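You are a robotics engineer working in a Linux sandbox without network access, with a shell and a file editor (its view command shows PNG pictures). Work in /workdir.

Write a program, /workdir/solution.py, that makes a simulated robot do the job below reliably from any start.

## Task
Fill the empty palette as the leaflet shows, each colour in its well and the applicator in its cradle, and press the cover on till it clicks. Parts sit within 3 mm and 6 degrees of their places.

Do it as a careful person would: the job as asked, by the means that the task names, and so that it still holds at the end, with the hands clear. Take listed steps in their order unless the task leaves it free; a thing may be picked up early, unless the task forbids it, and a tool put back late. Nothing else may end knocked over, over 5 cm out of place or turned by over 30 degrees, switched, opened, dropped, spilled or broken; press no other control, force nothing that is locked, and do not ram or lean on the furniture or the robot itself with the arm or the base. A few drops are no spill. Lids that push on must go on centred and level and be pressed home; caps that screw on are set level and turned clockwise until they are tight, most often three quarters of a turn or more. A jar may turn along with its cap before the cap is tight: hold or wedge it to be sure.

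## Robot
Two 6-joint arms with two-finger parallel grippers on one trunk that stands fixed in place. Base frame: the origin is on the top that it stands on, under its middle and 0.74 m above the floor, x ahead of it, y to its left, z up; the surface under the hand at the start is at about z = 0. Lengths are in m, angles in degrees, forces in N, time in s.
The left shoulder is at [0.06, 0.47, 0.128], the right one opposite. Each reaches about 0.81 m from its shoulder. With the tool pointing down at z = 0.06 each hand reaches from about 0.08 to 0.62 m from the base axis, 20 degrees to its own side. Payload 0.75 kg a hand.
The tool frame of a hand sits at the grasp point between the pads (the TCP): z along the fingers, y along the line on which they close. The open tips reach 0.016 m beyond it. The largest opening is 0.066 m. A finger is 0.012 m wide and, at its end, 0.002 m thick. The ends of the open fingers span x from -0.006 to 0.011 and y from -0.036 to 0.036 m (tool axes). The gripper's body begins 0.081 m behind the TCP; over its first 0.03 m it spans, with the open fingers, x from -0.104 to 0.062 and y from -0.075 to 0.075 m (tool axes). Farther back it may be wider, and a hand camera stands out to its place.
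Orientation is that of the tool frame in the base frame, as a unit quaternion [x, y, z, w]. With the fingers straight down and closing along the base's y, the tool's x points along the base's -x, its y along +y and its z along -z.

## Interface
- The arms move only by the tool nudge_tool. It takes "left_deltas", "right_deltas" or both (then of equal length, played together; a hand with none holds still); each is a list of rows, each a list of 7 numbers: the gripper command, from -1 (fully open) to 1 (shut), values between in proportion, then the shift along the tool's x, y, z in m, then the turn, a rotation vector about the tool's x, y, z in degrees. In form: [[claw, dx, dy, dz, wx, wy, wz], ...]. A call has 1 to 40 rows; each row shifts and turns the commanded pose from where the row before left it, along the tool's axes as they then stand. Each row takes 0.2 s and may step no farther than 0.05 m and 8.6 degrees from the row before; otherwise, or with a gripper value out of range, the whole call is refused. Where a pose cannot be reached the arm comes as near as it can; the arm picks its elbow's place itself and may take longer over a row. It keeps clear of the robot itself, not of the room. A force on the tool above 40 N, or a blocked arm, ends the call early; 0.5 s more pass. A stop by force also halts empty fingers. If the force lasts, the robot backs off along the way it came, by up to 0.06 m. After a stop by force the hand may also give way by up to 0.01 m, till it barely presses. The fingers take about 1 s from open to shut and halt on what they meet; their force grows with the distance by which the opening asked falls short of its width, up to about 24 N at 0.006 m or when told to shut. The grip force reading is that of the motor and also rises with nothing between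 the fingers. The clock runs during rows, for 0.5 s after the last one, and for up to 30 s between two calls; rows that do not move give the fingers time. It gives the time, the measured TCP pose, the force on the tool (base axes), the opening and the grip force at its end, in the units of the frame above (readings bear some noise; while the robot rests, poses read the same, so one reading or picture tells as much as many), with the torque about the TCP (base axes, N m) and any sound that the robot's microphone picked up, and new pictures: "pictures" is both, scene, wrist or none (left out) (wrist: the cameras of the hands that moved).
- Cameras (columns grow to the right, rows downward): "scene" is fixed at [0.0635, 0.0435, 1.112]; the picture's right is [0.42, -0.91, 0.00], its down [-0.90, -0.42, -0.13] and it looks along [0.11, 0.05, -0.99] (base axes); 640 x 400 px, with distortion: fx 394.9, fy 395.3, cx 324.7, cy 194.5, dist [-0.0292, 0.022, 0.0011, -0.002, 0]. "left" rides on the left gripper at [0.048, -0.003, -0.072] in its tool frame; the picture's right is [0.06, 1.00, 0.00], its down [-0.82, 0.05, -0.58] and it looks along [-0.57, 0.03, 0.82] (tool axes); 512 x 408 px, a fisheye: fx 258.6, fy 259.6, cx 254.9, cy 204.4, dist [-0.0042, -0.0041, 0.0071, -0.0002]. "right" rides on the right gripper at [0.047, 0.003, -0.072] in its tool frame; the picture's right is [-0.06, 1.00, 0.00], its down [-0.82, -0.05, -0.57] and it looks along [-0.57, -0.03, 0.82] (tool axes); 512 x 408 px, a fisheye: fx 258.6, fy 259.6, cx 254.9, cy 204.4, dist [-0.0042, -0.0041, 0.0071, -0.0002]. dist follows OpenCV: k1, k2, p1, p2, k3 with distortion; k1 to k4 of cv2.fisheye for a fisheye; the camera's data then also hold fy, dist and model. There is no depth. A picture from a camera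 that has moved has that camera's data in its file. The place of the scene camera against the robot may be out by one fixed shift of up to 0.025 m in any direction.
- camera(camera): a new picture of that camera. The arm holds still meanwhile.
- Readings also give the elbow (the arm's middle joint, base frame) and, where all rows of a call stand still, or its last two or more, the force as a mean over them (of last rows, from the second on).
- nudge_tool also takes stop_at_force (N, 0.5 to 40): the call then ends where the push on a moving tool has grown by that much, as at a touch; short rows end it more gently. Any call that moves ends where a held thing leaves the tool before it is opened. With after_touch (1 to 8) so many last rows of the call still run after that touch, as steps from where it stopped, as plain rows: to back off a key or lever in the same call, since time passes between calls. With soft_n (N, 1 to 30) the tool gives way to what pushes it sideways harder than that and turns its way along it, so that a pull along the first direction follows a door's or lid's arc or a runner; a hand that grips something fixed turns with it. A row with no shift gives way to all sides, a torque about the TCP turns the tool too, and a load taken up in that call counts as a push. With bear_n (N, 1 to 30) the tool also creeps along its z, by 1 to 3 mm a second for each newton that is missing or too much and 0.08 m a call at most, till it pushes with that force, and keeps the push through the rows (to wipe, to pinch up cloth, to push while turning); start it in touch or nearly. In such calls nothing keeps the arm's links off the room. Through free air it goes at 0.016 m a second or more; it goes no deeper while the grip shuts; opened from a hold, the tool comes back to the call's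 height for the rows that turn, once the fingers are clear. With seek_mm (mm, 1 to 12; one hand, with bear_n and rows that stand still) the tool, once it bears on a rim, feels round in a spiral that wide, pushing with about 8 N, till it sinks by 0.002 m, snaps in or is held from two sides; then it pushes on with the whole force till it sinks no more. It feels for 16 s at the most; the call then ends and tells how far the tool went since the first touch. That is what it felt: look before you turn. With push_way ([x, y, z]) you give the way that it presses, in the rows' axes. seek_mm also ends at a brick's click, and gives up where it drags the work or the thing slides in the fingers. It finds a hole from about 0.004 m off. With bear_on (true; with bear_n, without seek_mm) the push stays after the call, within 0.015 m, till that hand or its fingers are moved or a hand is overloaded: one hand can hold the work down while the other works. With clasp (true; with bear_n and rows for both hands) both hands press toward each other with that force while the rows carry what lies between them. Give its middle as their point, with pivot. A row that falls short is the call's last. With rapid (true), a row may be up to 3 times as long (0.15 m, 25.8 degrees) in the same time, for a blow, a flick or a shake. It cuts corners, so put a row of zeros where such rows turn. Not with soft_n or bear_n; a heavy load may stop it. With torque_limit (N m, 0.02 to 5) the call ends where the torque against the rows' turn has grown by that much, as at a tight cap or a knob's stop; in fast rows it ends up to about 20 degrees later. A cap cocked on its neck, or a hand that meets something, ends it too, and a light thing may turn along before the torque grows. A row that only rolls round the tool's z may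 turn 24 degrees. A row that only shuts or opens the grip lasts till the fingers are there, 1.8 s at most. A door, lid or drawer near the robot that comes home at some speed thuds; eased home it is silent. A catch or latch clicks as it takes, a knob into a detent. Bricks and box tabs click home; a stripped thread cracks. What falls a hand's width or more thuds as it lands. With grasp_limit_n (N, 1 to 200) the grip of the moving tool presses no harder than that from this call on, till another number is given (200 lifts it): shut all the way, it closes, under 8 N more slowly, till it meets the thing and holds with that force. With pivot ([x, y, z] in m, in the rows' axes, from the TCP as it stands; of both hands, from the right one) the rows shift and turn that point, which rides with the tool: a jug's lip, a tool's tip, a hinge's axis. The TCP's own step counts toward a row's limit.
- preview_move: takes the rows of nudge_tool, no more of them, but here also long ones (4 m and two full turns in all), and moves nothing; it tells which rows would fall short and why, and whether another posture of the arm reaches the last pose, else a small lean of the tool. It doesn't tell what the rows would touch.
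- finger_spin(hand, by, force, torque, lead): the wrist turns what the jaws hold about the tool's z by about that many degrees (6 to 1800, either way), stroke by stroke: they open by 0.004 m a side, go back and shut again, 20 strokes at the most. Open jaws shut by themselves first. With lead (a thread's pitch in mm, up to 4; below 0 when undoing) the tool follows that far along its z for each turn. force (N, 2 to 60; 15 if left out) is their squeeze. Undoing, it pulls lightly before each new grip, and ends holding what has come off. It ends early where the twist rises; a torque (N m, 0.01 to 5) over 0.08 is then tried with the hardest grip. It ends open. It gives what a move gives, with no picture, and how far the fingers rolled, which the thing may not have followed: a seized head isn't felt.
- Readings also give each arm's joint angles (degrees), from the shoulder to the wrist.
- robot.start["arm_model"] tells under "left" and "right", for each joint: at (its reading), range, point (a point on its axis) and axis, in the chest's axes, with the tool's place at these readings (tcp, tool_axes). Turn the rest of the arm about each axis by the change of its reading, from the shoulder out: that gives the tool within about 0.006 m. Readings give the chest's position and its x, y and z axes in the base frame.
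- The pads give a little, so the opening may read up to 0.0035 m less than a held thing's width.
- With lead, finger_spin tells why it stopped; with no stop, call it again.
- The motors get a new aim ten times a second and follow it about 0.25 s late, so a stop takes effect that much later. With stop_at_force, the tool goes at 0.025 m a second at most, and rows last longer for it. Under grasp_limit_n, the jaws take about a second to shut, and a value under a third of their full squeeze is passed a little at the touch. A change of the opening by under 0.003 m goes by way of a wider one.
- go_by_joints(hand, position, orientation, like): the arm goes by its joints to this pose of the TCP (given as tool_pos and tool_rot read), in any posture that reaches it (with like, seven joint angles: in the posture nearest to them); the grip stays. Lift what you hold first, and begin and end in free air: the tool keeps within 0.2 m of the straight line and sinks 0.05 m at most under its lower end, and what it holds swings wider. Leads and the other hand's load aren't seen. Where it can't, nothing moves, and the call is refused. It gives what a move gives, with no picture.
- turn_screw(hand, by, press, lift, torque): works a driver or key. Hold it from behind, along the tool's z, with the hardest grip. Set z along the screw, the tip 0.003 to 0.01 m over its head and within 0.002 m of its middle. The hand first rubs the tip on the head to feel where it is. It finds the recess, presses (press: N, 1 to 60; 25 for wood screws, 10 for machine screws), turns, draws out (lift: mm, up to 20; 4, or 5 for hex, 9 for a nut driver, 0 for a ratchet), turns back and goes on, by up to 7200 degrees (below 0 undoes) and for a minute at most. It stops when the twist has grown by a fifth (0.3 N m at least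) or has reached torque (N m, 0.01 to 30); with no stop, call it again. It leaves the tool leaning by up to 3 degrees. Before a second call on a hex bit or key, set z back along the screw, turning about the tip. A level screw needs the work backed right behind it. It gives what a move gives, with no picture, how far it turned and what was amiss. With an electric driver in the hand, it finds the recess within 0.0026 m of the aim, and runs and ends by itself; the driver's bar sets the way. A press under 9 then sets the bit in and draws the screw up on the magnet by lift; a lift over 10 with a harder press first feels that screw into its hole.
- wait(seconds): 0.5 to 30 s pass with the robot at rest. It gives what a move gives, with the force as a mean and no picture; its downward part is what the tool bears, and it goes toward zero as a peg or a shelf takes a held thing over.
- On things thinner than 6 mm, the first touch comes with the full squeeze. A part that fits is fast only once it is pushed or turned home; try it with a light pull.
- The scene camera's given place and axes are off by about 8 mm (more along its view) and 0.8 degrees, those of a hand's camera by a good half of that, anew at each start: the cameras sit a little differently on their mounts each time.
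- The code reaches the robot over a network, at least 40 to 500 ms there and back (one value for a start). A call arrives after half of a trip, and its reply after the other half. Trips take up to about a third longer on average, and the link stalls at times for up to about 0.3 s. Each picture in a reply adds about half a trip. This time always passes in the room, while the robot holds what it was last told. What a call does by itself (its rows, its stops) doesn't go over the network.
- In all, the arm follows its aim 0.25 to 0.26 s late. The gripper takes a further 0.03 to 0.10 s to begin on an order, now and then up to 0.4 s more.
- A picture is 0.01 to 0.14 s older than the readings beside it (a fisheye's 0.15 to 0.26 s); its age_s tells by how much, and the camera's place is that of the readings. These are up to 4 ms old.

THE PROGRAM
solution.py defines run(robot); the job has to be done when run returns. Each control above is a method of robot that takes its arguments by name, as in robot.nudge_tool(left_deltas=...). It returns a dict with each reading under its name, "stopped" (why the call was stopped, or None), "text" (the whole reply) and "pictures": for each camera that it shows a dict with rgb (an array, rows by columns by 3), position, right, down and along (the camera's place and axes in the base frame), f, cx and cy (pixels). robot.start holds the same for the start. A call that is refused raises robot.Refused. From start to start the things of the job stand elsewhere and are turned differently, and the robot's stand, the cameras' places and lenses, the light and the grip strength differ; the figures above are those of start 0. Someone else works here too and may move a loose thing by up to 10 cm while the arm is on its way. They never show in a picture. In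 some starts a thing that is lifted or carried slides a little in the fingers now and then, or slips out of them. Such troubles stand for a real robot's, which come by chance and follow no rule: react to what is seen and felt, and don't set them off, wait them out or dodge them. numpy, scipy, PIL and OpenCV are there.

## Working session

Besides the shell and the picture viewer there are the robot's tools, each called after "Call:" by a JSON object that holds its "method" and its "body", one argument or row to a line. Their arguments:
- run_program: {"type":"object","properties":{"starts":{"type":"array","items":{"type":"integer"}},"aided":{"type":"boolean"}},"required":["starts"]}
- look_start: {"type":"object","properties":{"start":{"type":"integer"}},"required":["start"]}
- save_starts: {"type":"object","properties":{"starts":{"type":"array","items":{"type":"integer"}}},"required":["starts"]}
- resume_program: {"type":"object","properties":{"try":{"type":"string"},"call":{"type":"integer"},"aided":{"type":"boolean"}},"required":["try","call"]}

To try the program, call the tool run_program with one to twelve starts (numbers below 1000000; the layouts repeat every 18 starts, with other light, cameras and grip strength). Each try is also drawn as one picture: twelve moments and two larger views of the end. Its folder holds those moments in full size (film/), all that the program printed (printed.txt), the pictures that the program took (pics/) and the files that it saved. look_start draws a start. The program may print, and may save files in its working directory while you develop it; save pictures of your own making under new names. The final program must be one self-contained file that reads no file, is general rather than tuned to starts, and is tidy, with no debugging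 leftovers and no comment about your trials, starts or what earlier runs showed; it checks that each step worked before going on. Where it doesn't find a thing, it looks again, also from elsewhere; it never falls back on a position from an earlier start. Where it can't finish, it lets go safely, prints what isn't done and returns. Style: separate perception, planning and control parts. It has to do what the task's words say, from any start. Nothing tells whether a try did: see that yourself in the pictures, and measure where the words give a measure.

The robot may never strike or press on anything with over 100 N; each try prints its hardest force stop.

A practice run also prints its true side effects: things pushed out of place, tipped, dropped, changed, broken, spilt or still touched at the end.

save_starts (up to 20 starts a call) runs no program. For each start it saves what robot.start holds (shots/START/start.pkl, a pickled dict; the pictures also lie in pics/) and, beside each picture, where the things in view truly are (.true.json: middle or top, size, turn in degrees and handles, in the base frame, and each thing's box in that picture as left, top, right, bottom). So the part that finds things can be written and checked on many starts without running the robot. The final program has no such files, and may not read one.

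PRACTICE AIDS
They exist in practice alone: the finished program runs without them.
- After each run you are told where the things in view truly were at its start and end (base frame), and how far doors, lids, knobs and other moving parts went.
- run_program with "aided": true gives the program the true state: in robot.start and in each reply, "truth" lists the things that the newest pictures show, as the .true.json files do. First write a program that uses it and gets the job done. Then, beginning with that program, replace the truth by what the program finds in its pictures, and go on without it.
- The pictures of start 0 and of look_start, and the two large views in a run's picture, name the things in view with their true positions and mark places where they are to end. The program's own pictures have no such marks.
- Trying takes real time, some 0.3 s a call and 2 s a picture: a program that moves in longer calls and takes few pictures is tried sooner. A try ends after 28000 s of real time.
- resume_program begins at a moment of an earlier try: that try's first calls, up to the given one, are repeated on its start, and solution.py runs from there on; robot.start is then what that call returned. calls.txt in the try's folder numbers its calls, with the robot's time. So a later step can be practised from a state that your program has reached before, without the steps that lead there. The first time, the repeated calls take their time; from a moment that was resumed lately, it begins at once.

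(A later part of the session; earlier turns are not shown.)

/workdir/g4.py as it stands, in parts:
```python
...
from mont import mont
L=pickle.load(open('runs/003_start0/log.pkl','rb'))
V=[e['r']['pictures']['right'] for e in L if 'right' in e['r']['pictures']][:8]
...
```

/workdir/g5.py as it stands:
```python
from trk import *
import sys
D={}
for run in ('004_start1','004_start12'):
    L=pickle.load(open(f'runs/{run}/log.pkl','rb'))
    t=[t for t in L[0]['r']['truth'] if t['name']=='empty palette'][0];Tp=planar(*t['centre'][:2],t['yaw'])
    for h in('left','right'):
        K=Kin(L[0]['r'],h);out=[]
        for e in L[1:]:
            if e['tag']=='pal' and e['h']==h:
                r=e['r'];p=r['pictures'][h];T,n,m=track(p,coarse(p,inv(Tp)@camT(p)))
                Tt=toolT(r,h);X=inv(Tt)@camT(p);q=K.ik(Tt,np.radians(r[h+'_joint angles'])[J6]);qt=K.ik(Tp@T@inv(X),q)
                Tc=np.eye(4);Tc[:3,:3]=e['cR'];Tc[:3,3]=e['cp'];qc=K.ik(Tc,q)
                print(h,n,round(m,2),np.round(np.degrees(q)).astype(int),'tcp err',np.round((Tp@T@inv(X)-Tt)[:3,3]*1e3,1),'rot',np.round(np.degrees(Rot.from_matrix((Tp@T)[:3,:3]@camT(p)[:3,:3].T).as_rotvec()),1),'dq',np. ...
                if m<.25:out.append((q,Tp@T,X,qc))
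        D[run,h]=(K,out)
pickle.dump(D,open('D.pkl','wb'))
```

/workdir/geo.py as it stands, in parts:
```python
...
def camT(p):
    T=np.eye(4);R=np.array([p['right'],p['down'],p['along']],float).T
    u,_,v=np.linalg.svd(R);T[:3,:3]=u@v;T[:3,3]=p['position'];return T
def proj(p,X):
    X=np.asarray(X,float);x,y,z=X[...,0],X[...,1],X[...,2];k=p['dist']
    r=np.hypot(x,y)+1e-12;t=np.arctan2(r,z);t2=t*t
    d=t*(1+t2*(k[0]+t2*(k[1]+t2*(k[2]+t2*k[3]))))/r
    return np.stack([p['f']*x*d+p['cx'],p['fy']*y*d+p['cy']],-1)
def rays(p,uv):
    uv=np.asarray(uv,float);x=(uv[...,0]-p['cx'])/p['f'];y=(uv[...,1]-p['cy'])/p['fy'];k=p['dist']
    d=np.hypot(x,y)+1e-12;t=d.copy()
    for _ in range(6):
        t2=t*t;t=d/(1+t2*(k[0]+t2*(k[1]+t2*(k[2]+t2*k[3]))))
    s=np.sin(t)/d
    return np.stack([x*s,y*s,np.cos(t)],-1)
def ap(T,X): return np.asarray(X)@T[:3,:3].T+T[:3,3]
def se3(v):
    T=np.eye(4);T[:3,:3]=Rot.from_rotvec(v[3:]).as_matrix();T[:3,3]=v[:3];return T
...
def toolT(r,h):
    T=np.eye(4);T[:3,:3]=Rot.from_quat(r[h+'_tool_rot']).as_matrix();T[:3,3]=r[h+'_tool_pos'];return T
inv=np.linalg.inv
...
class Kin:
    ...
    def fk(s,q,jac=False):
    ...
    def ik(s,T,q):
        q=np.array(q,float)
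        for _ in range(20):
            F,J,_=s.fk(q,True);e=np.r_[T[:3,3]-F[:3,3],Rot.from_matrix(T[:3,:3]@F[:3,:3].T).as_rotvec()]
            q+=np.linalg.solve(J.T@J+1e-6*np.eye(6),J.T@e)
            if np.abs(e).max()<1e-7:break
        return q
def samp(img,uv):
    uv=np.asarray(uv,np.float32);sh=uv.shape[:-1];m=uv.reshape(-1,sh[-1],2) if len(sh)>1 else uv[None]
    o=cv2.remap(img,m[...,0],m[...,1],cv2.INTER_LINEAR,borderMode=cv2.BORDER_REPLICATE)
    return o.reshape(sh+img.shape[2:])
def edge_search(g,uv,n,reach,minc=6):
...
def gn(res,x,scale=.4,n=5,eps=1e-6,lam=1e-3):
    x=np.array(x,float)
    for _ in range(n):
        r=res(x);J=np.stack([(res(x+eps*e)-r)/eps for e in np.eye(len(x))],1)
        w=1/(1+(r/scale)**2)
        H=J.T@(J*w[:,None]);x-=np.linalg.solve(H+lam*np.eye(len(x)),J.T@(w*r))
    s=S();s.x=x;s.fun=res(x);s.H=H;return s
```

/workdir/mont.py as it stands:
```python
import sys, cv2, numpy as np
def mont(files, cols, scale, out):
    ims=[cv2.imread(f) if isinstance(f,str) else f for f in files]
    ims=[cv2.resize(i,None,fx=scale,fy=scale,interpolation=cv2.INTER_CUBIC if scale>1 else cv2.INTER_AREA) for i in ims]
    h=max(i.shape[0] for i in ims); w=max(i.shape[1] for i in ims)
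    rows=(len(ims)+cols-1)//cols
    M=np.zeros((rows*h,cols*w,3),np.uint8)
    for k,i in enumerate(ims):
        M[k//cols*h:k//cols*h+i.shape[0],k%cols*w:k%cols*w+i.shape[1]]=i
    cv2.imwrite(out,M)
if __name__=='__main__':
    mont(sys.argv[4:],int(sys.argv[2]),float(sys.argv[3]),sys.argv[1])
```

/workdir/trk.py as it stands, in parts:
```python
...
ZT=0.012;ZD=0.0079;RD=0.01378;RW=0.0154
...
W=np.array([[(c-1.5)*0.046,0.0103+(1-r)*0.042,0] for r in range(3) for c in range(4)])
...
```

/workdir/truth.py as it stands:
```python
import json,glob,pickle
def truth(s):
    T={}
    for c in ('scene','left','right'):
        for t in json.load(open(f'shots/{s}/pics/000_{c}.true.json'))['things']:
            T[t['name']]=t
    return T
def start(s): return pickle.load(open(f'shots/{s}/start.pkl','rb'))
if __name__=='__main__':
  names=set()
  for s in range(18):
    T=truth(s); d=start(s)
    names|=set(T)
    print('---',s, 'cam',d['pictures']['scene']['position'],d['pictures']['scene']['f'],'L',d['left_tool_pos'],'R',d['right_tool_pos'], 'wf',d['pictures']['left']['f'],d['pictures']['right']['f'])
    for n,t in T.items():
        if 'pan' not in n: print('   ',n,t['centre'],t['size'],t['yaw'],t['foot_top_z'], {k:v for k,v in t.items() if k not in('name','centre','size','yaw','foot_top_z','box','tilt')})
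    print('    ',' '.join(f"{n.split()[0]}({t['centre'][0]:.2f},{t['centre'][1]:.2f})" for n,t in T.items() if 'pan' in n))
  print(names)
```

View /workdir/v/a.png

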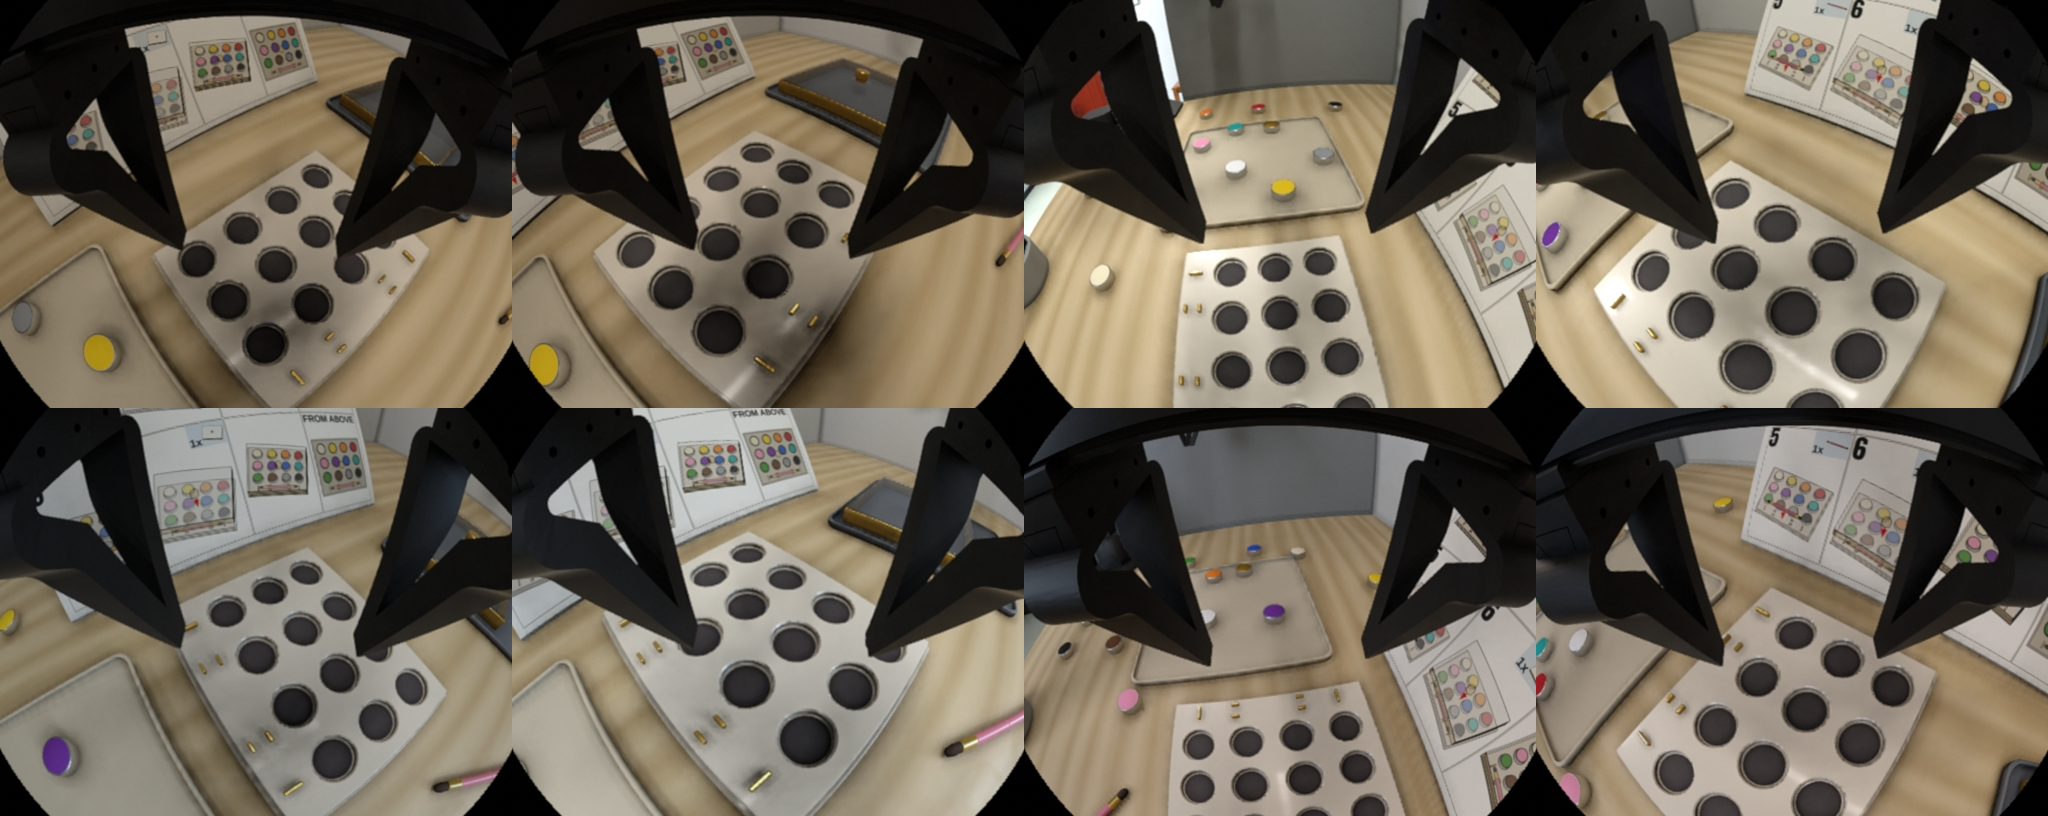

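View /workdir/v/b.png

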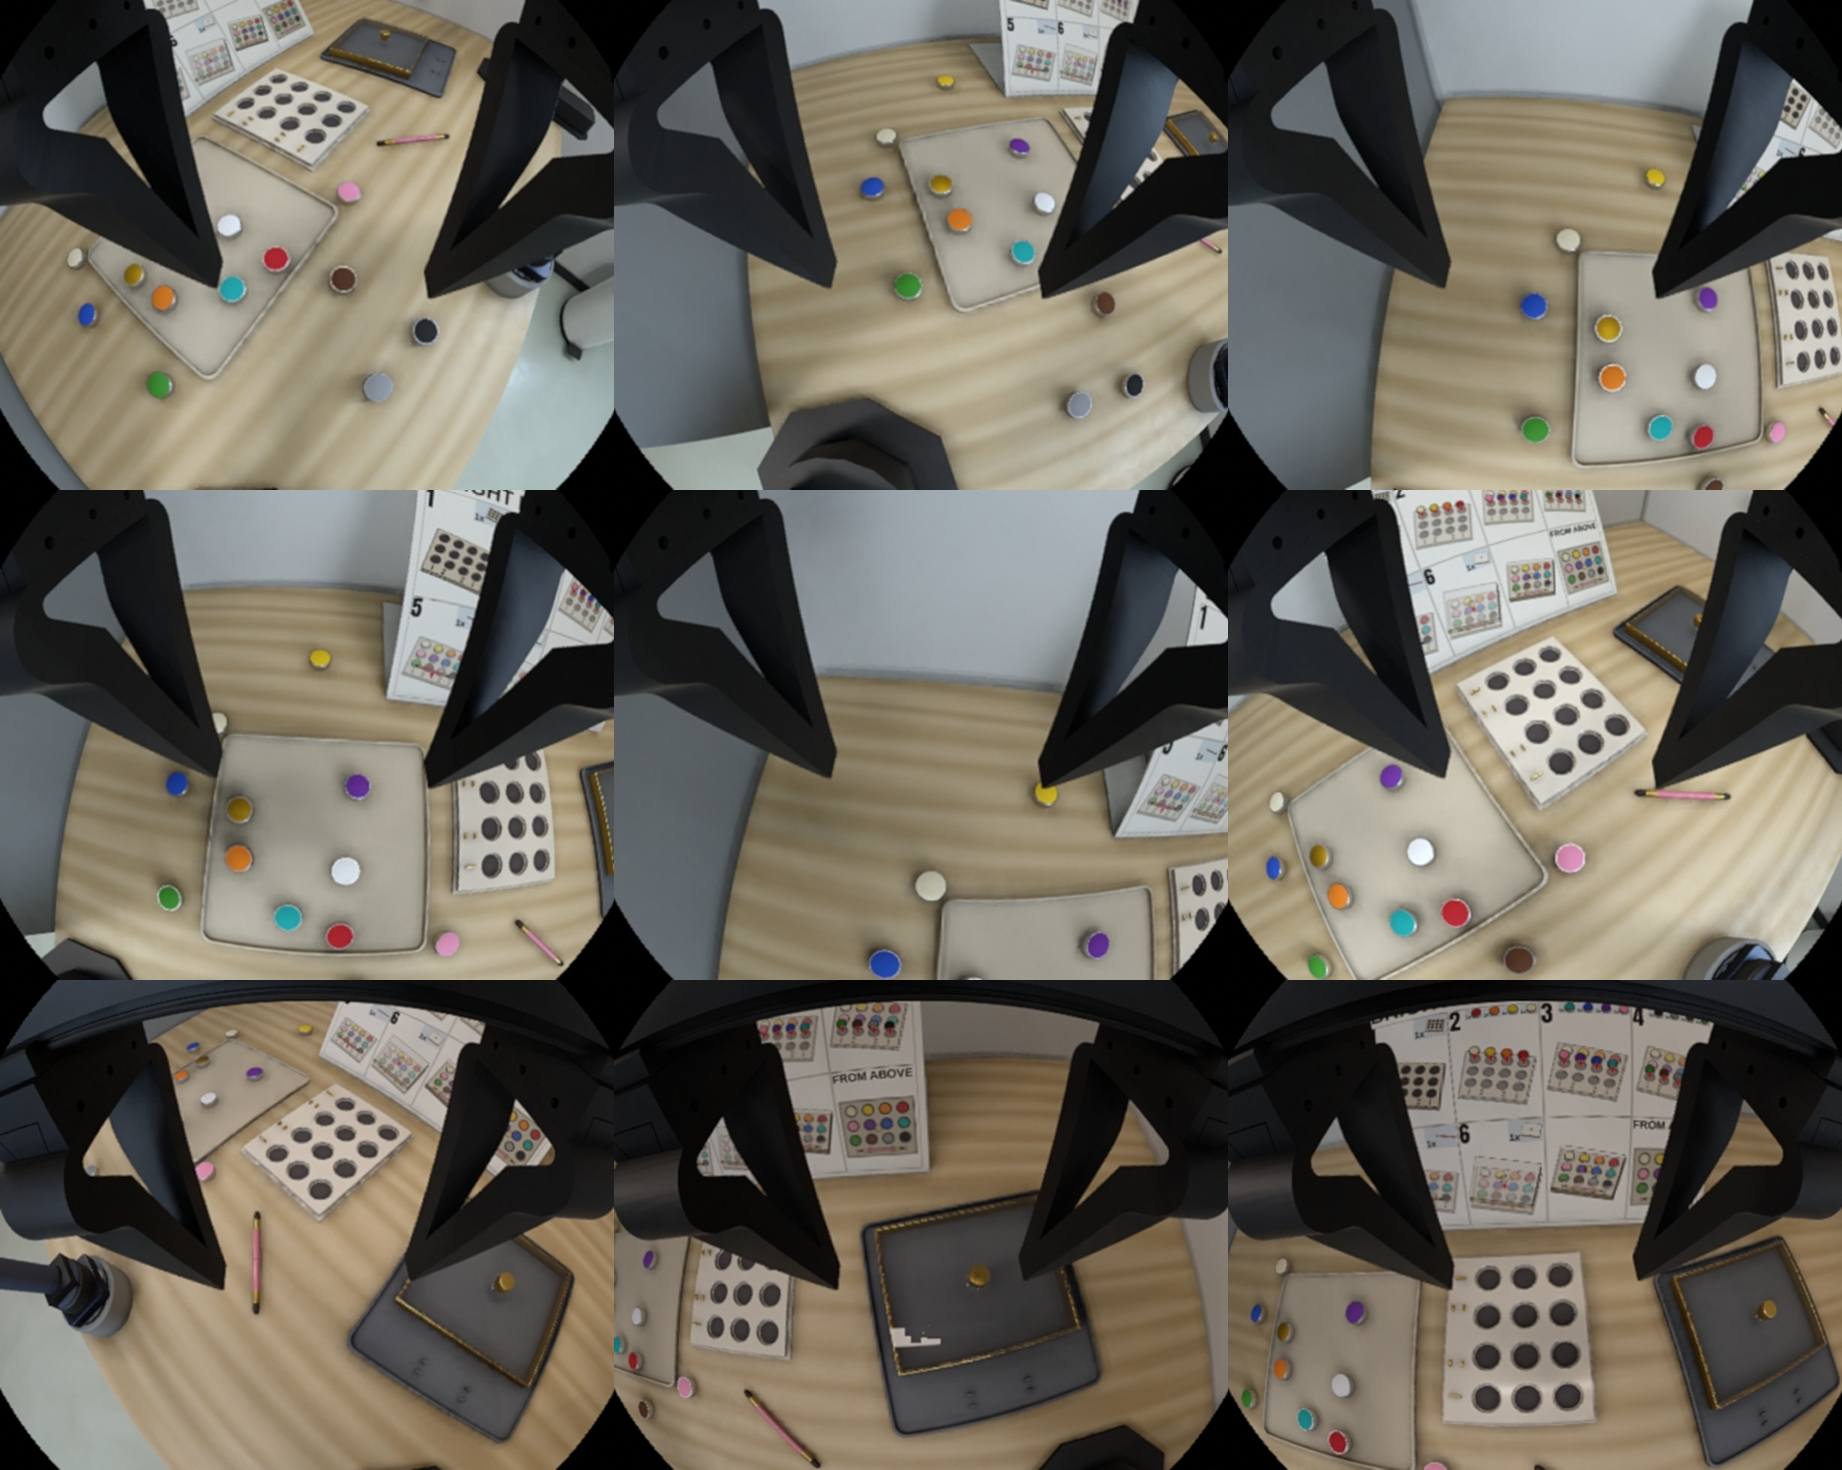

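```bash
cd /workdir; cat > trk2.py <<'E'
from trk import *
def outline(img,c,rmax,n=40,rmin=2.0,frac=.35,floor=3.):
    a=np.linspace(0,2*np.pi,n,endpoint=False);d=np.c_[np.cos(a),np.sin(a)];s=np.arange(0,rmax,.5)
    pr=samp(img,c+s[None,:,None]*d[:,None])
    g=pr[:,2:]-pr[:,:-2];s=s[1:-1]
    th=np.maximum(frac*g.max(1),floor)
    pk=(g[:,1:-1]>=g[:,:-2])&(g[:,1:-1]>g[:,2:])&(g[:,1:-1]>th[:,None])&(s[1:-1]>rmin)
    k=pk.argmax(1)+1;i=np.arange(n);A,B,Cc=g[i,k-1],g[i,k],g[i,k+1]
    r=s[k]+.25*(A-Cc)/np.minimum(A-2*B+Cc,-1e-6)
    return (c+r[:,None]*d)[pk.any(1)]
def track2(p,T,g=(RD,ZD,RW),ret=False):
    gray=cv2.GaussianBlur(p['rgb'].astype(np.float32).mean(2),(0,0),0.5)
    for sc in (3,.8):
        Ti=inv(T);c=proj(p,ap(Ti,W+[0,0,.01]));dist=np.linalg.norm(W-T[:3,3],axis=1);UV=[];I=[]
        for k in range(12):
            if 5<c[k,0]<506 and 5<c[k,1]<402:
                o=outline(gray,c[k],0.024*259/dist[k],frac=.25);UV.append(o);I+=[k]*len(o)
        UV=np.vstack(UV);d=rays(p,UV);Cw=W[I]
        def res(v,g=g,T=T):
            M=T@se3(v);dd=d@M[:3,:3].T;o=M[:3,3]
            f=lambda z,r:np.linalg.norm((o+dd*((z-o[2])/dd[:,2:]))[:,:2]-Cw[:,:2],axis=1)-r
            return np.maximum(f(g[1],g[0]),f(ZT,g[2]))*1e3
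        v=np.zeros(6)
        for s_ in (sc,sc/2,sc/4): s=gn(res,v,scale=s_,n=4);v=s.x
        T=T@se3(v)
    inl=np.abs(s.fun)<.4
    if ret: return T,d[inl],Cw[inl]
    return T,inl.sum(),np.median(np.abs(s.fun[np.abs(s.fun)<1.5]))
E
sed -i 's/from trk import/from trk2 import/; s/T,n,m=track(p/T,n,m=track2(p/; s/if m<.25/if m<.16 and abs((Tp@T@inv(X)-Tt)[:3,3]).max()<.03/' g5.py
export OMP_NUM_THREADS=1 OPENBLAS_NUM_THREADS=1; time timeout 200 python3 g5.py | sed 's/  */ /g; s/dq.*q-qc/q-qc/'; python3 - <<'E'
from geo import *
from truth import *
for s in range(0,18,3):
    d=start(s)
    for h in('left','right'):
        X=inv(toolT(d,h))@camT(d['pictures'][h]);print(s,h,np.round(X[:3,3]*1e3,1),np.round(X[:3,2],3),np.round(X[:3,0],3),d['pictures'][h]['cx'],d['pictures'][h]['dist'])
E
```

```text
left 385 0.14 [60 51 32 -1 97 17] tcp err [-1.9 9.6 17.2] rot [-0.7 2.1 -0.6] q-qc [ 0.2 2. -3.1 -0.2 2.1 0.2]
left 376 0.14 [60 53 29 0 98 16] tcp err [-1.1 9.9 17.5] rot [-0.8 2.3 -0.6] q-qc [-0.1 2. -3. -0.4 1.4 0.3]
left 394 0.12 [64 51 37 -1 92 17] tcp err [-1. 9.7 17.4] rot [-0.7 2.2 -0.4] q-qc [ 0. 2.5 -1.9 -0.2 1.4 -0.3]
left 345 0.14 [ 56 38 61 5 68 -20] tcp err [ 0.1 11.9 14.3] rot [-1. 2.2 -0. ] q-qc [ 0.1 1.9 -1.1 -0.5 1.1 0.7]
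left 390 0.12 [65 42 53 -2 77 9] tcp err [-1.1 11. 15.9] rot [-0.7 2.1 -0.2] q-qc [ 0. 0.4 -0.2 -0.4 0.6 -0.4]
left 434 0.16 [65 44 37 -3 93 23] tcp err [-2.8 11.3 16.2] rot [-0.5 1.9 -0.5] q-qc [-0.3 1.5 -2.1 0. 1.6 -0.7]
left 402 0.14 [ 61 40 53 4 77 -23] tcp err [ 1.3 11.9 15.7] rot [-0.9 2.3 -0.4] q-qc [ 0.3 2.1 -1.3 -0.6 0.8 0.5]
left 382 0.14 [ 61 39 49 5 82 -25] tcp err [ 2.3 12.5 16.2] rot [-1. 2.5 -0.6] q-qc [-0.2 1. -0. -0.4 0.5 0.7]
left 423 0.15 [64 38 52 -3 79 10] tcp err [-2. 12. 15.4] rot [-0.5 2. -0.2] q-qc [-0.2 1.8 -0.5 -0.3 0.4 -0.5]
left 389 0.15 [64 48 33 -3 96 29] tcp err [-2.8 9.9 17. ] rot [-0.4 2. -0.6] q-qc [-0.2 0.9 -1.1 -0.5 1.1 -0.4]
left 357 0.12 [63 39 63 -3 67 13] tcp err [-1.6 11.4 14.6] rot [-0.7 2.1 0.1] q-qc [ 0.1 1.5 -0.3 -0.1 0.4 0.3]
left 428 0.14 [ 60 38 51 4 81 -19] tcp err [ 1. 12.6 15.8] rot [-0.9 2.3 -0.5] q-qc [ 0.1 1.4 -0.1 -0.3 0.7 0.5]
right 152 0.43 [ 51 26 69 6 77 -38] tcp err [ -4.4 -41.3 6.6] rot [-3.6 3.1 -0.4] q-qc [ 0.3 1. -0.4 -0.9 0.4 0.5]
right 421 0.13 [53 25 75 0 80 -2] tcp err [-8.8 -5.9 4. ] rot [ 1.7 2.8 -0.9] q-qc [-0.2 1.6 -0.7 -0.5 0.1 -0.1]
right 340 0.11 [ 52 29 70 2 78 -37] tcp err [ -5.4 -55. 3.3] rot [ 1.9 3.1 -0.8] q-qc [ 0.2 0.1 0.4 -0.9 0.2 0.2]
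right 434 0.16 [50 24 72 -1 81 7] tcp err [-9.2 -4.7 3.4] rot [ 1.7 2.5 -0.7] q-qc [ 0.2 1.4 -0.4 -0.5 0.3 -0.3]
right 402 0.08 [52 30 74 -1 73 10] tcp err [-8.8 -4.8 2.9] rot [ 1.7 2.4 -1.1] q-qc [-0.3 0.2 -0.5 -0.8 0.5 -0. ]
right 454 0.1 [ 54 21 82 2 70 -24] tcp err [-6.5 -8.3 3.2] rot [ 1.7 2.9 -1. ] q-qc [-0.1 1.3 -0. -1.2 -0.1 0.9]
right 352 0.09 [ 53 27 80 10 68 -64] tcp err [ -1.8 -55. 3.8] rot [ 1.9 3.2 -1. ] q-qc [ 0.3 0.1 0.5 -0.9 0.1 0.7]
right 433 0.1 [57 36 60 -1 84 2] tcp err [-8.1 -6.6 4.1] rot [ 1.4 2.9 -0.7] q-qc [-0.3 0.5 -0. -0.6 0.7 -0.1]
right 424 0.13 [49 25 74 -1 79 2] tcp err [-8.9 -4.8 3.7] rot [ 1.8 2.5 -0.8] q-qc [-0. 1.7 -0.9 -0.7 0.6 0.5]
right 431 0.11 [58 25 70 -8 76 33] tcp err [-9.2 -4.4 1.3] rot [ 1.2 2.6 -0.8] q-qc [-0.2 0.3 0.8 -0.7 0.1 -0.1]
right 449 0.11 [ 55 27 76 -1 77 -31] tcp err [-6.2 -8.7 3.4] rot [ 1.7 3. -1. ] q-qc [ 0.3 0.1 -0.3 -0.7 0.3 0.6]
right 452 0.09 [59 29 77 -6 67 39] tcp err [-8.5 -3.2 1.5] rot [ 1. 2.5 -1.3] q-qc [-0.2 0.2 -0.3 -0.7 0.2 -0. ]
left 425 0.1 [56 49 34 -1 95 17] tcp err [-0.6 4.5 -0. ] rot [-0.7 0.9 0.4] q-qc [ 0.1 0.5 -0.1 -0.1 0.4 -0.1]
left 417 0.1 [56 52 31 -1 98 16] tcp err [-0.4 4.7 0. ] rot [-0.7 0.9 0.3] q-qc [-0.1 0.9 -1.1 -0.7 0.9 0.2]
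left 396 0.12 [60 50 38 -1 91 17] tcp err [-0.3 4.4 -0.3] rot [-0.7 1. 0.5] q-qc [-0.2 1.9 -0.6 -0.4 0.3 -0.4]
left 359 0.12 [ 52 38 62 4 68 -20] tcp err [2.8 1.8 0.2] rot [-1. 0.5 0.9] q-qc [ 0.2 1.9 -1. -0.9 0.7 0.7]
left 365 0.14 [60 42 54 -2 77 9] tcp err [ 0.6 3.4 -0.2] rot [-0.7 0.8 0.7] q-qc [-0.2 0.3 0.2 -0.5 0.1 -0.1]
left 424 0.14 [61 44 38 -4 92 24] tcp err [-0.7 4.9 0.4] rot [-0.6 1.1 0.4] q-qc [-0.4 0.8 -0.8 -0.3 0.7 -0.3]
left 415 0.11 [ 57 40 54 4 77 -23] tcp err [2.4 1.5 0.4] rot [-1. 0.5 0.7] q-qc [ 0.3 2.1 -1.1 -0.9 0.5 0.6]
left 405 0.11 [ 57 40 50 5 82 -26] tcp err [2.3 1.9 0.1] rot [-1.1 0.4 0.6] q-qc [-0.5 1.1 1. -0.4 -0.2 0.4]
left 439 0.13 [60 38 52 -3 79 11] tcp err [0.7 3.9 0. ] rot [-0.8 0.9 0.6] q-qc [-0.3 1.7 -0.7 -0.4 0.4 -0.3]
left 426 0.13 [60 49 32 -3 97 29] tcp err [-1.1 5.2 0. ] rot [-0.6 1.1 0.3] q-qc [-0.2 1.4 -2.1 -0.5 1.6 -0.3]
left 384 0.12 [59 39 61 -3 68 12] tcp err [ 0.9 3.6 -0.3] rot [-0.8 0.9 0.9] q-qc [ 0.1 2.1 -1.5 -0.4 1.1 0.2]
left 438 0.12 [ 57 38 50 3 81 -19] tcp err [2. 2.4 0.3] rot [-1. 0.5 0.6] q-qc [ 0.2 1.5 -0.4 -0.8 0.7 0.1]
right 307 0.13 [ 49 33 54 7 82 -37] tcp err [-4.6 -8.4 19.2] rot [ 3.5 2.5 -1.4] q-qc [ 0.1 -0.5 -0. 0.1 -0. 0.2]
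right 464 0.11 [50 33 62 1 85 -2] tcp err [-7.7 -1.9 19.1] rot [ 3.2 2.4 -1.8] q-qc [-0.5 0.7 0. 0.5 -0.1 -0.8]
right 456 0.1 [ 50 38 54 3 84 -37] tcp err [-5.7 -6.5 18.9] rot [ 3.6 2.4 -1.7] q-qc [ 0.2 -0.7 0.9 0.2 -0.2 0.3]
right 413 0.12 [48 33 56 0 87 7] tcp err [-8.4 -1.3 18.7] rot [ 3.1 2.3 -1.5] q-qc [ 0.1 1. -0.3 0.6 -0. -0.6]
right 377 0.09 [49 38 60 0 79 10] tcp err [-8.2 -1. 18.5] rot [ 3.2 2.3 -2. ] q-qc [-0.4 -0.7 0.1 0.5 -0.2 -0.8]
right 431 0.1 [ 52 29 70 3 75 -24] tcp err [-6.3 -5.1 19. ] rot [ 3.3 2.5 -2.1] q-qc [-0.2 0.8 -0.1 0. -0.1 0.3]
right 352 0.09 [ 51 34 67 10 74 -63] tcp err [-1.4 -7.5 19.3] rot [ 3.6 2.6 -2.3] q-qc [ 0.2 -0.6 0.5 -0.1 0.1 0.3]
right 385 0.1 [55 47 39 0 93 2] tcp err [-7.6 -2.5 19.4] rot [ 3. 2.6 -1.4] q-qc [-0.3 -0.1 -0.3 0.1 0.5 -0.2]
right 420 0.11 [47 34 59 0 85 2] tcp err [-8.2 -1.9 18.4] rot [ 3.3 2.2 -1.7] q-qc [ 0. 1.1 -0.3 0.2 0.1 0.3]
right 332 0.12 [56 34 54 -6 82 32] tcp err [-9.7 -1.4 18. ] rot [ 2.9 2.8 -1.5] q-qc [ 0.1 -0.6 0.8 0.3 0.1 0.1]
right 440 0.11 [ 52 35 60 0 83 -31] tcp err [-6.1 -4.6 18.8] rot [ 3.4 2.6 -1.9] q-qc [ 0.2 0.1 -1.4 0.2 0.7 0.5]
right 297 0.11 [56 36 65 -5 73 38] tcp err [-55. 2.7 18. ] rot [ 2.7 2.6 -2.2] q-qc [-0.4 -0.8 0.6 0.4 -0.1 -0.6]
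0 left [ 47.8  -2.6 -71. ] [-0.575  0.034  0.817] [0.059 0.998 0.   ] 254.9 [-0.0042 -0.0041  0.0071 -0.0002]
0 right [ 48.    2.8 -71.5] [-0.575 -0.035  0.817] [-0.059  0.998  0.001] 254.9 [-0.0042 -0.0041  0.0071 -0.0002]
3 left [ 47.9  -3.  -70.9] [-0.575  0.036  0.817] [ 0.058  0.998 -0.002] 254.9 [-0.0042 -0.0041  0.0071 -0.0002]
3 right [ 47.8   2.4 -71.7] [-0.574 -0.035  0.818] [-0.062  0.998 -0.002] 254.9 [-0.0042 -0.0041  0.0071 -0.0002]
6 left [ 49.1  -3.  -69.8] [-0.575  0.036  0.817] [ 0.061  0.998 -0.   ] 254.9 [-0.0042 -0.0041  0.0071 -0.0002]
6 right [ 47.1   2.6 -71.7] [-0.575 -0.034  0.818] [-0.06   0.998 -0.001] 254.9 [-0.0042 -0.0041  0.0071 -0.0002]
9 left [ 47.3  -2.9 -70.9] [-0.573  0.035  0.819] [ 0.06   0.998 -0.001] 254.9 [-0.0042 -0.0041  0.0071 -0.0002]
9 right [ 47.5   3.4 -71.8] [-0.574 -0.033  0.818] [-0.059  0.998 -0.001] 254.9 [-0.0042 -0.0041  0.0071 -0.0002]
12 left [ 47.6  -2.7 -71. ] [-0.575  0.034  0.818] [0.06  0.998 0.   ] 254.9 [-0.0042 -0.0041  0.0071 -0.0002]
12 right [ 46.7   2.7 -70. ] [-0.575 -0.035  0.818] [-0.058  0.998  0.002] 254.9 [-0.0042 -0.0041  0.0071 -0.0002]
15 left [ 47.2  -2.6 -71. ] [-0.573  0.035  0.819] [ 0.061  0.998 -0.001] 254.9 [-0.0042 -0.0041  0.0071 -0.0002]
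15 right [ 47.5   3.2 -71.8] [-0.573 -0.034  0.819] [-0.059  0.998  0.001] 254.9 [-0.0042 -0.0041  0.0071 -0.0002]
real	0m3.330s
user	0m3.052s
sys	0m0.260s
```

```bash
cd /workdir; sed -i 's/out.append((q,Tp@T,X,qc))/out.append((q,Tp@T,X,qc,camT(p),np.radians(r[h+"_joint angles"])[J6]))/' g5.py; export OMP_NUM_THREADS=1 OPENBLAS_NUM_THREADS=1; python3 g5.py >/dev/null; cat > g6.py <<'E'
from geo import *
D=pickle.load(open('D.pkl','rb'))
for key,(K,out) in D.items():
    Xm=np.mean([o[2] for o in out],0);u,_,v=np.linalg.svd(Xm[:3,:3]);Xm[:3,:3]=u@v
    for src in('tool','cam','joint'):
        Q=[{'tool':o[0],'cam':K.ik(o[4]@inv(Xm),o[0]),'joint':o[5]}[src] for o in out]
        def res(x,prior=True):
            r=[]
            for q,o in zip(Q,out):
                A=K.fk(q+x[:6])@Xm@se3(x[6:12]);B=o[1].copy();B[:2,3]+=x[12:14]
                tip=inv(Xm)[:3,3]
                r.append(np.r_[(ap(A,tip)-ap(B,tip))/.0004,Rot.from_matrix(A[:3,:3]@B[:3,:3].T).as_rotvec()/.002])
            r=np.concatenate(r)
            return np.r_[r,x[:6]/.03,x[6:9]/.005,x[9:12]/.008,x[12:14]/.0003] if prior else r
        s=gn(res,np.zeros(14),scale=100);r=res(s.x,False).reshape(-1,6)
        print(key,src,'dq',np.round(np.degrees(s.x[:6]),1),'cam',np.round(Xm[:3,:3]@s.x[6:9]*1e3,1),np.round(np.degrees(s.x[9:12]),1),'rms',np.round(r.std(0)*[.4,.4,.4,.115,.115,.115],2))
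E
python3 g6.py | sed 's/  */ /g'
```

```text
('004_start1', 'left') tool dq [-1.1 -0.2 -0.3 2.3 1.7 -1.4] cam [ 5.5 1.3 -12.6] [-0.7 -0.2 -0.1] rms [0.35 0.2 0.42 0.09 0.1 0.07]
('004_start1', 'left') cam dq [-1.1 -0.4 -0.3 2.3 1.8 -1.3] cam [ 5.3 1.5 -11.2] [-0.7 -0.3 -0.1] rms [0.25 0.21 0.43 0.08 0.08 0.06]
('004_start1', 'left') joint dq [-1.1 -0.4 -0.2 2.2 1.7 -1.3] cam [ 5.2 1.5 -11.6] [-0.7 -0.3 -0.1] rms [0.41 0.29 0.59 0.07 0.09 0.06]
('004_start1', 'right') tool dq [-1.2 -0.2 -0.1 3. 1.1 -0.8] cam [ 7.1 3. -0.8] [-0.4 0.2 0.1] rms [0.15 0.14 0.27 0.06 0.08 0.05]
('004_start1', 'right') cam dq [-1.2 -0.3 -0. 3.1 1.1 -0.7] cam [ 6.9 2.7 -0.7] [-0.5 0.2 0. ] rms [0.19 0.19 0.27 0.06 0.06 0.02]
('004_start1', 'right') joint dq [-1.2 -0.3 -0.2 3. 1.2 -0.8] cam [7.3 3. 0.5] [-0.4 0.2 0.1] rms [0.2 0.22 0.48 0.11 0.08 0.03]
('004_start12', 'left') tool dq [-0.5 -0.9 0.4 1.7 -0.1 0. ] cam [2. 3.4 6.7] [0.4 0.6 0.4] rms [0.24 0.2 0.3 0.08 0.06 0.06]
('004_start12', 'left') cam dq [-0.4 -0.9 0.4 1.7 -0.1 0. ] cam [2. 3.6 6.7] [0.3 0.6 0.4] rms [0.17 0.2 0.32 0.05 0.04 0.04]
('004_start12', 'left') joint dq [-0.5 -0.9 0.5 1.8 -0.2 -0. ] cam [1.9 3.7 6.4] [0.4 0.7 0.4] rms [0.22 0.22 0.31 0.05 0.04 0.03]
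('004_start12', 'right') tool dq [-1.4 -0.9 -0. 4.1 0.4 0.2] cam [ 5.6 3.8 -9.5] [-0.4 -0.2 -0.2] rms [0.47 0.33 0.41 0.08 0.07 0.08]
('004_start12', 'right') cam dq [-1.4 -0.9 -0. 4.2 0.3 0.2] cam [ 5.7 4.2 -9.6] [-0.3 -0.2 -0.2] rms [0.48 0.32 0.52 0.08 0.06 0.06]
('004_start12', 'right') joint dq [-1.4 -0.9 0.1 4.2 0.2 0.2] cam [ 5.5 3.9 -10.5] [-0.4 -0.2 -0.1] rms [0.5 0.37 0.61 0.07 0.06 0.06]
```

```bash
cd /workdir; cat > g7.py <<'E'
from geo import *
from mont import mont
L=pickle.load(open('runs/003_start0/log.pkl','rb'))
E=[e for e in L if e['tag']=='app']
X=inv(toolT(E[0]['r'],'right'))@camT(E[0]['r']['pictures']['right'])
un=lambda x,y:np.array([511-(x-.5)/2,407-(y-.5)/2])
# hand-picked corners (rotated 2x picture), opening, side
p=E[0]['r']['pictures']['right']
pts={'A':[(326,453,.0663,1),(664,438,.0663,-1),(408,451,.0328,1),(583,440,.0328,-1)],
     'B':[(321,499,.0663,1),(675,482,.0663,-1),(405,497,.0328,1),(591,488,.0328,-1)],
     'top':[(212,55,.0663,1),(750,38,.0663,-1),(316,30,.0328,1),(654,18,.0328,-1)],
     'kink':[(108,356,.0663,1),(925,346,.0663,-1),(105,367,.0328,1),(840,345,.0328,-1),(232,1168-816,0,1),(748,1146-816,0,-1)]}
def res(x):
    T=X@se3(np.r_[x[:3],0,0,0]);r=[]
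    P={'A':[-x[3],0,.016],'B':[x[3],0,.016],'top':x[4:7]}
    for k in P:
        for u,v,o,s in pts[k]: r.append(proj(p,ap(inv(T),[P[k][0],s*(o/2+P[k][1]),P[k][2]]))-un(u,v))
    return np.concatenate(r)
s=gn(res,[0,0,0,.005,-.01,.002,-.05],scale=100,n=10);print(s.x*1e3,s.fun.round(1));T=X@se3(np.r_[s.x[:3],0,0,0]);print(T[:3,3]*1e3)
# edge BA
ims=[(e['r']['pictures']['right'],e['r']['right_opening']) for e in E]
x=np.r_[s.x[:3],0,0,0,s.x[3],s.x[4]*.5,0.001, .0012, 0.016,0.016,0.0]
def lines(x):
    b=x[6];return [((-b,x[12],.016),(x[7],x[8],-.016),.12,.9),((-b,x[12],.016),(b,0,.016),.2,.8),((b,x[9],.016),(x[10],x[11],-.016),.1,.8)]
for reach in (14,8,5,3,2,2):
    obs=[]
    for k,(p,o) in enumerate(ims):
        g=cv2.GaussianBlur(p['rgb'].astype(np.float32).mean(2),(0,0),0.6);Ti=inv(X@se3(x[:6]))
        for j,(a,b,t0,t1) in enumerate(lines(x)):
            if k==2 and j<2: continue
            for sd in(1,-1):
                t=np.linspace(t0,t1,20)[:,None];P=(np.array(a)*(1-t)+np.array(b)*t+[0,o/2,0])*[1,sd,1]
                uv=proj(p,ap(Ti,P));d=np.gradient(uv,axis=0);n=np.c_[d[:,1],-d[:,0]];n/=np.linalg.norm(n,axis=1)[:,None]
                inside=proj(p,ap(Ti,np.array([0.002,sd*(o/2+.005),0.0])));n*=np.sign(((uv-inside)*n).sum(1))[:,None]
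                off,ok,_=edge_search(g,uv,n,reach,10);obs.append((k,j,sd,t[ok],(uv+off[:,None]*n)[ok],n[ok]))
    def res(x):
        Ti=inv(X@se3(x[:6]));r=[]
        for k,j,sd,t,uv,n in obs:
            a,b=lines(x)[j][:2];P=(np.array(a)*(1-t)+np.array(b)*t+[0,ims[k][1]/2,0])*[1,sd,1]
            r.append(((proj(p,ap(Ti,P))-uv)*n).sum(1))
        return np.r_[np.concatenate(r),x[3:6]/.008,x[12]/1e-4,(x[6]-.005)/.001,(x[9]-.0015)/.001]
    s=gn(res,x,scale=reach/3);x=s.x;print(x*1e3,np.median(np.abs(s.fun)),len(s.fun))
Ti=inv(X@se3(x[:6]));print((X@se3(x[:6]))[:3,3]*1e3);out=[]
for p,o in ims:
    im=cv2.resize(np.clip(p['rgb'][...,::-1]**.6*11,0,255).astype(np.uint8),None,fx=1.3,fy=1.3)
    for a,b,_,_ in lines(x):
        for sd in(1,-1):
            t=np.linspace(0,2.2 if a[2]!=b[2] else 1,12)[:,None];P=(np.array(a)*(1-t)+np.array(b)*t+[0,o/2,0])*[1,sd,1]
            for q in proj(p,ap(Ti,P)): cv2.circle(im,tuple(np.round((q+.5)*1.3-.5).astype(int).tolist()),2,(0,0,255),-1)
    out.append(cv2.rotate(im,cv2.ROTATE_180))
mont(out,3,1,'v/a.png')
E
export OMP_NUM_THREADS=1 OPENBLAS_NUM_THREADS=1; python3 g7.py
```

```text
[ -2.9598  -0.0493   5.2386   4.9108 -33.6694   8.1188 -51.9945] [-0.6  0.1 -1.2  0.6 -1.3  0.5 -0.1 -0.9  0.1  0.1 -1.1  0.2 -1.6 -0.1  0.5 -0.2 -0.1 -0.2 -0.4  1.4  2.  -0.8  2.1 -0.5]
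[ 44.7388   0.0139 -67.7049]
[ -2.8381   0.0407   4.0186  -0.826   -5.864    4.2097   5.0926 -17.767    3.7477   0.2516  12.1871  10.2319   0.0541] 0.25692522571734233 282
[ -2.9542   0.3377   4.2343  -0.6832  -4.5329   2.5979   5.3194 -18.1331   3.7482  -0.2839  12.1698  12.3528   0.0578] 0.25395408663763225 286
[ -2.9537   0.3854   4.2191  -0.5319  -4.4334   2.592    5.3597 -18.1216   3.7401  -0.4839  12.0318  12.7551   0.0649] 0.25416779482780477 286
[ -2.933    0.4063   4.1744  -0.4669  -4.6511   2.5202   5.3525 -18.0909   3.7234  -0.541   12.002   12.8346   0.089 ] 0.24236971677614963 286
[ -2.8905   0.3932   4.1316  -0.5679  -5.0176   2.2723   5.3843 -17.9416   3.6846  -0.5965  11.9852  12.8671   0.0997] 0.21113121580805772 286
[ -2.8899   0.3531   4.1829  -0.6015  -5.1366   2.2112   5.3856 -18.0482   3.7369  -0.5421  11.9733  12.9583   0.0789] 0.2120818009728228 286
[ 45.0124   0.1016 -68.7998]
```

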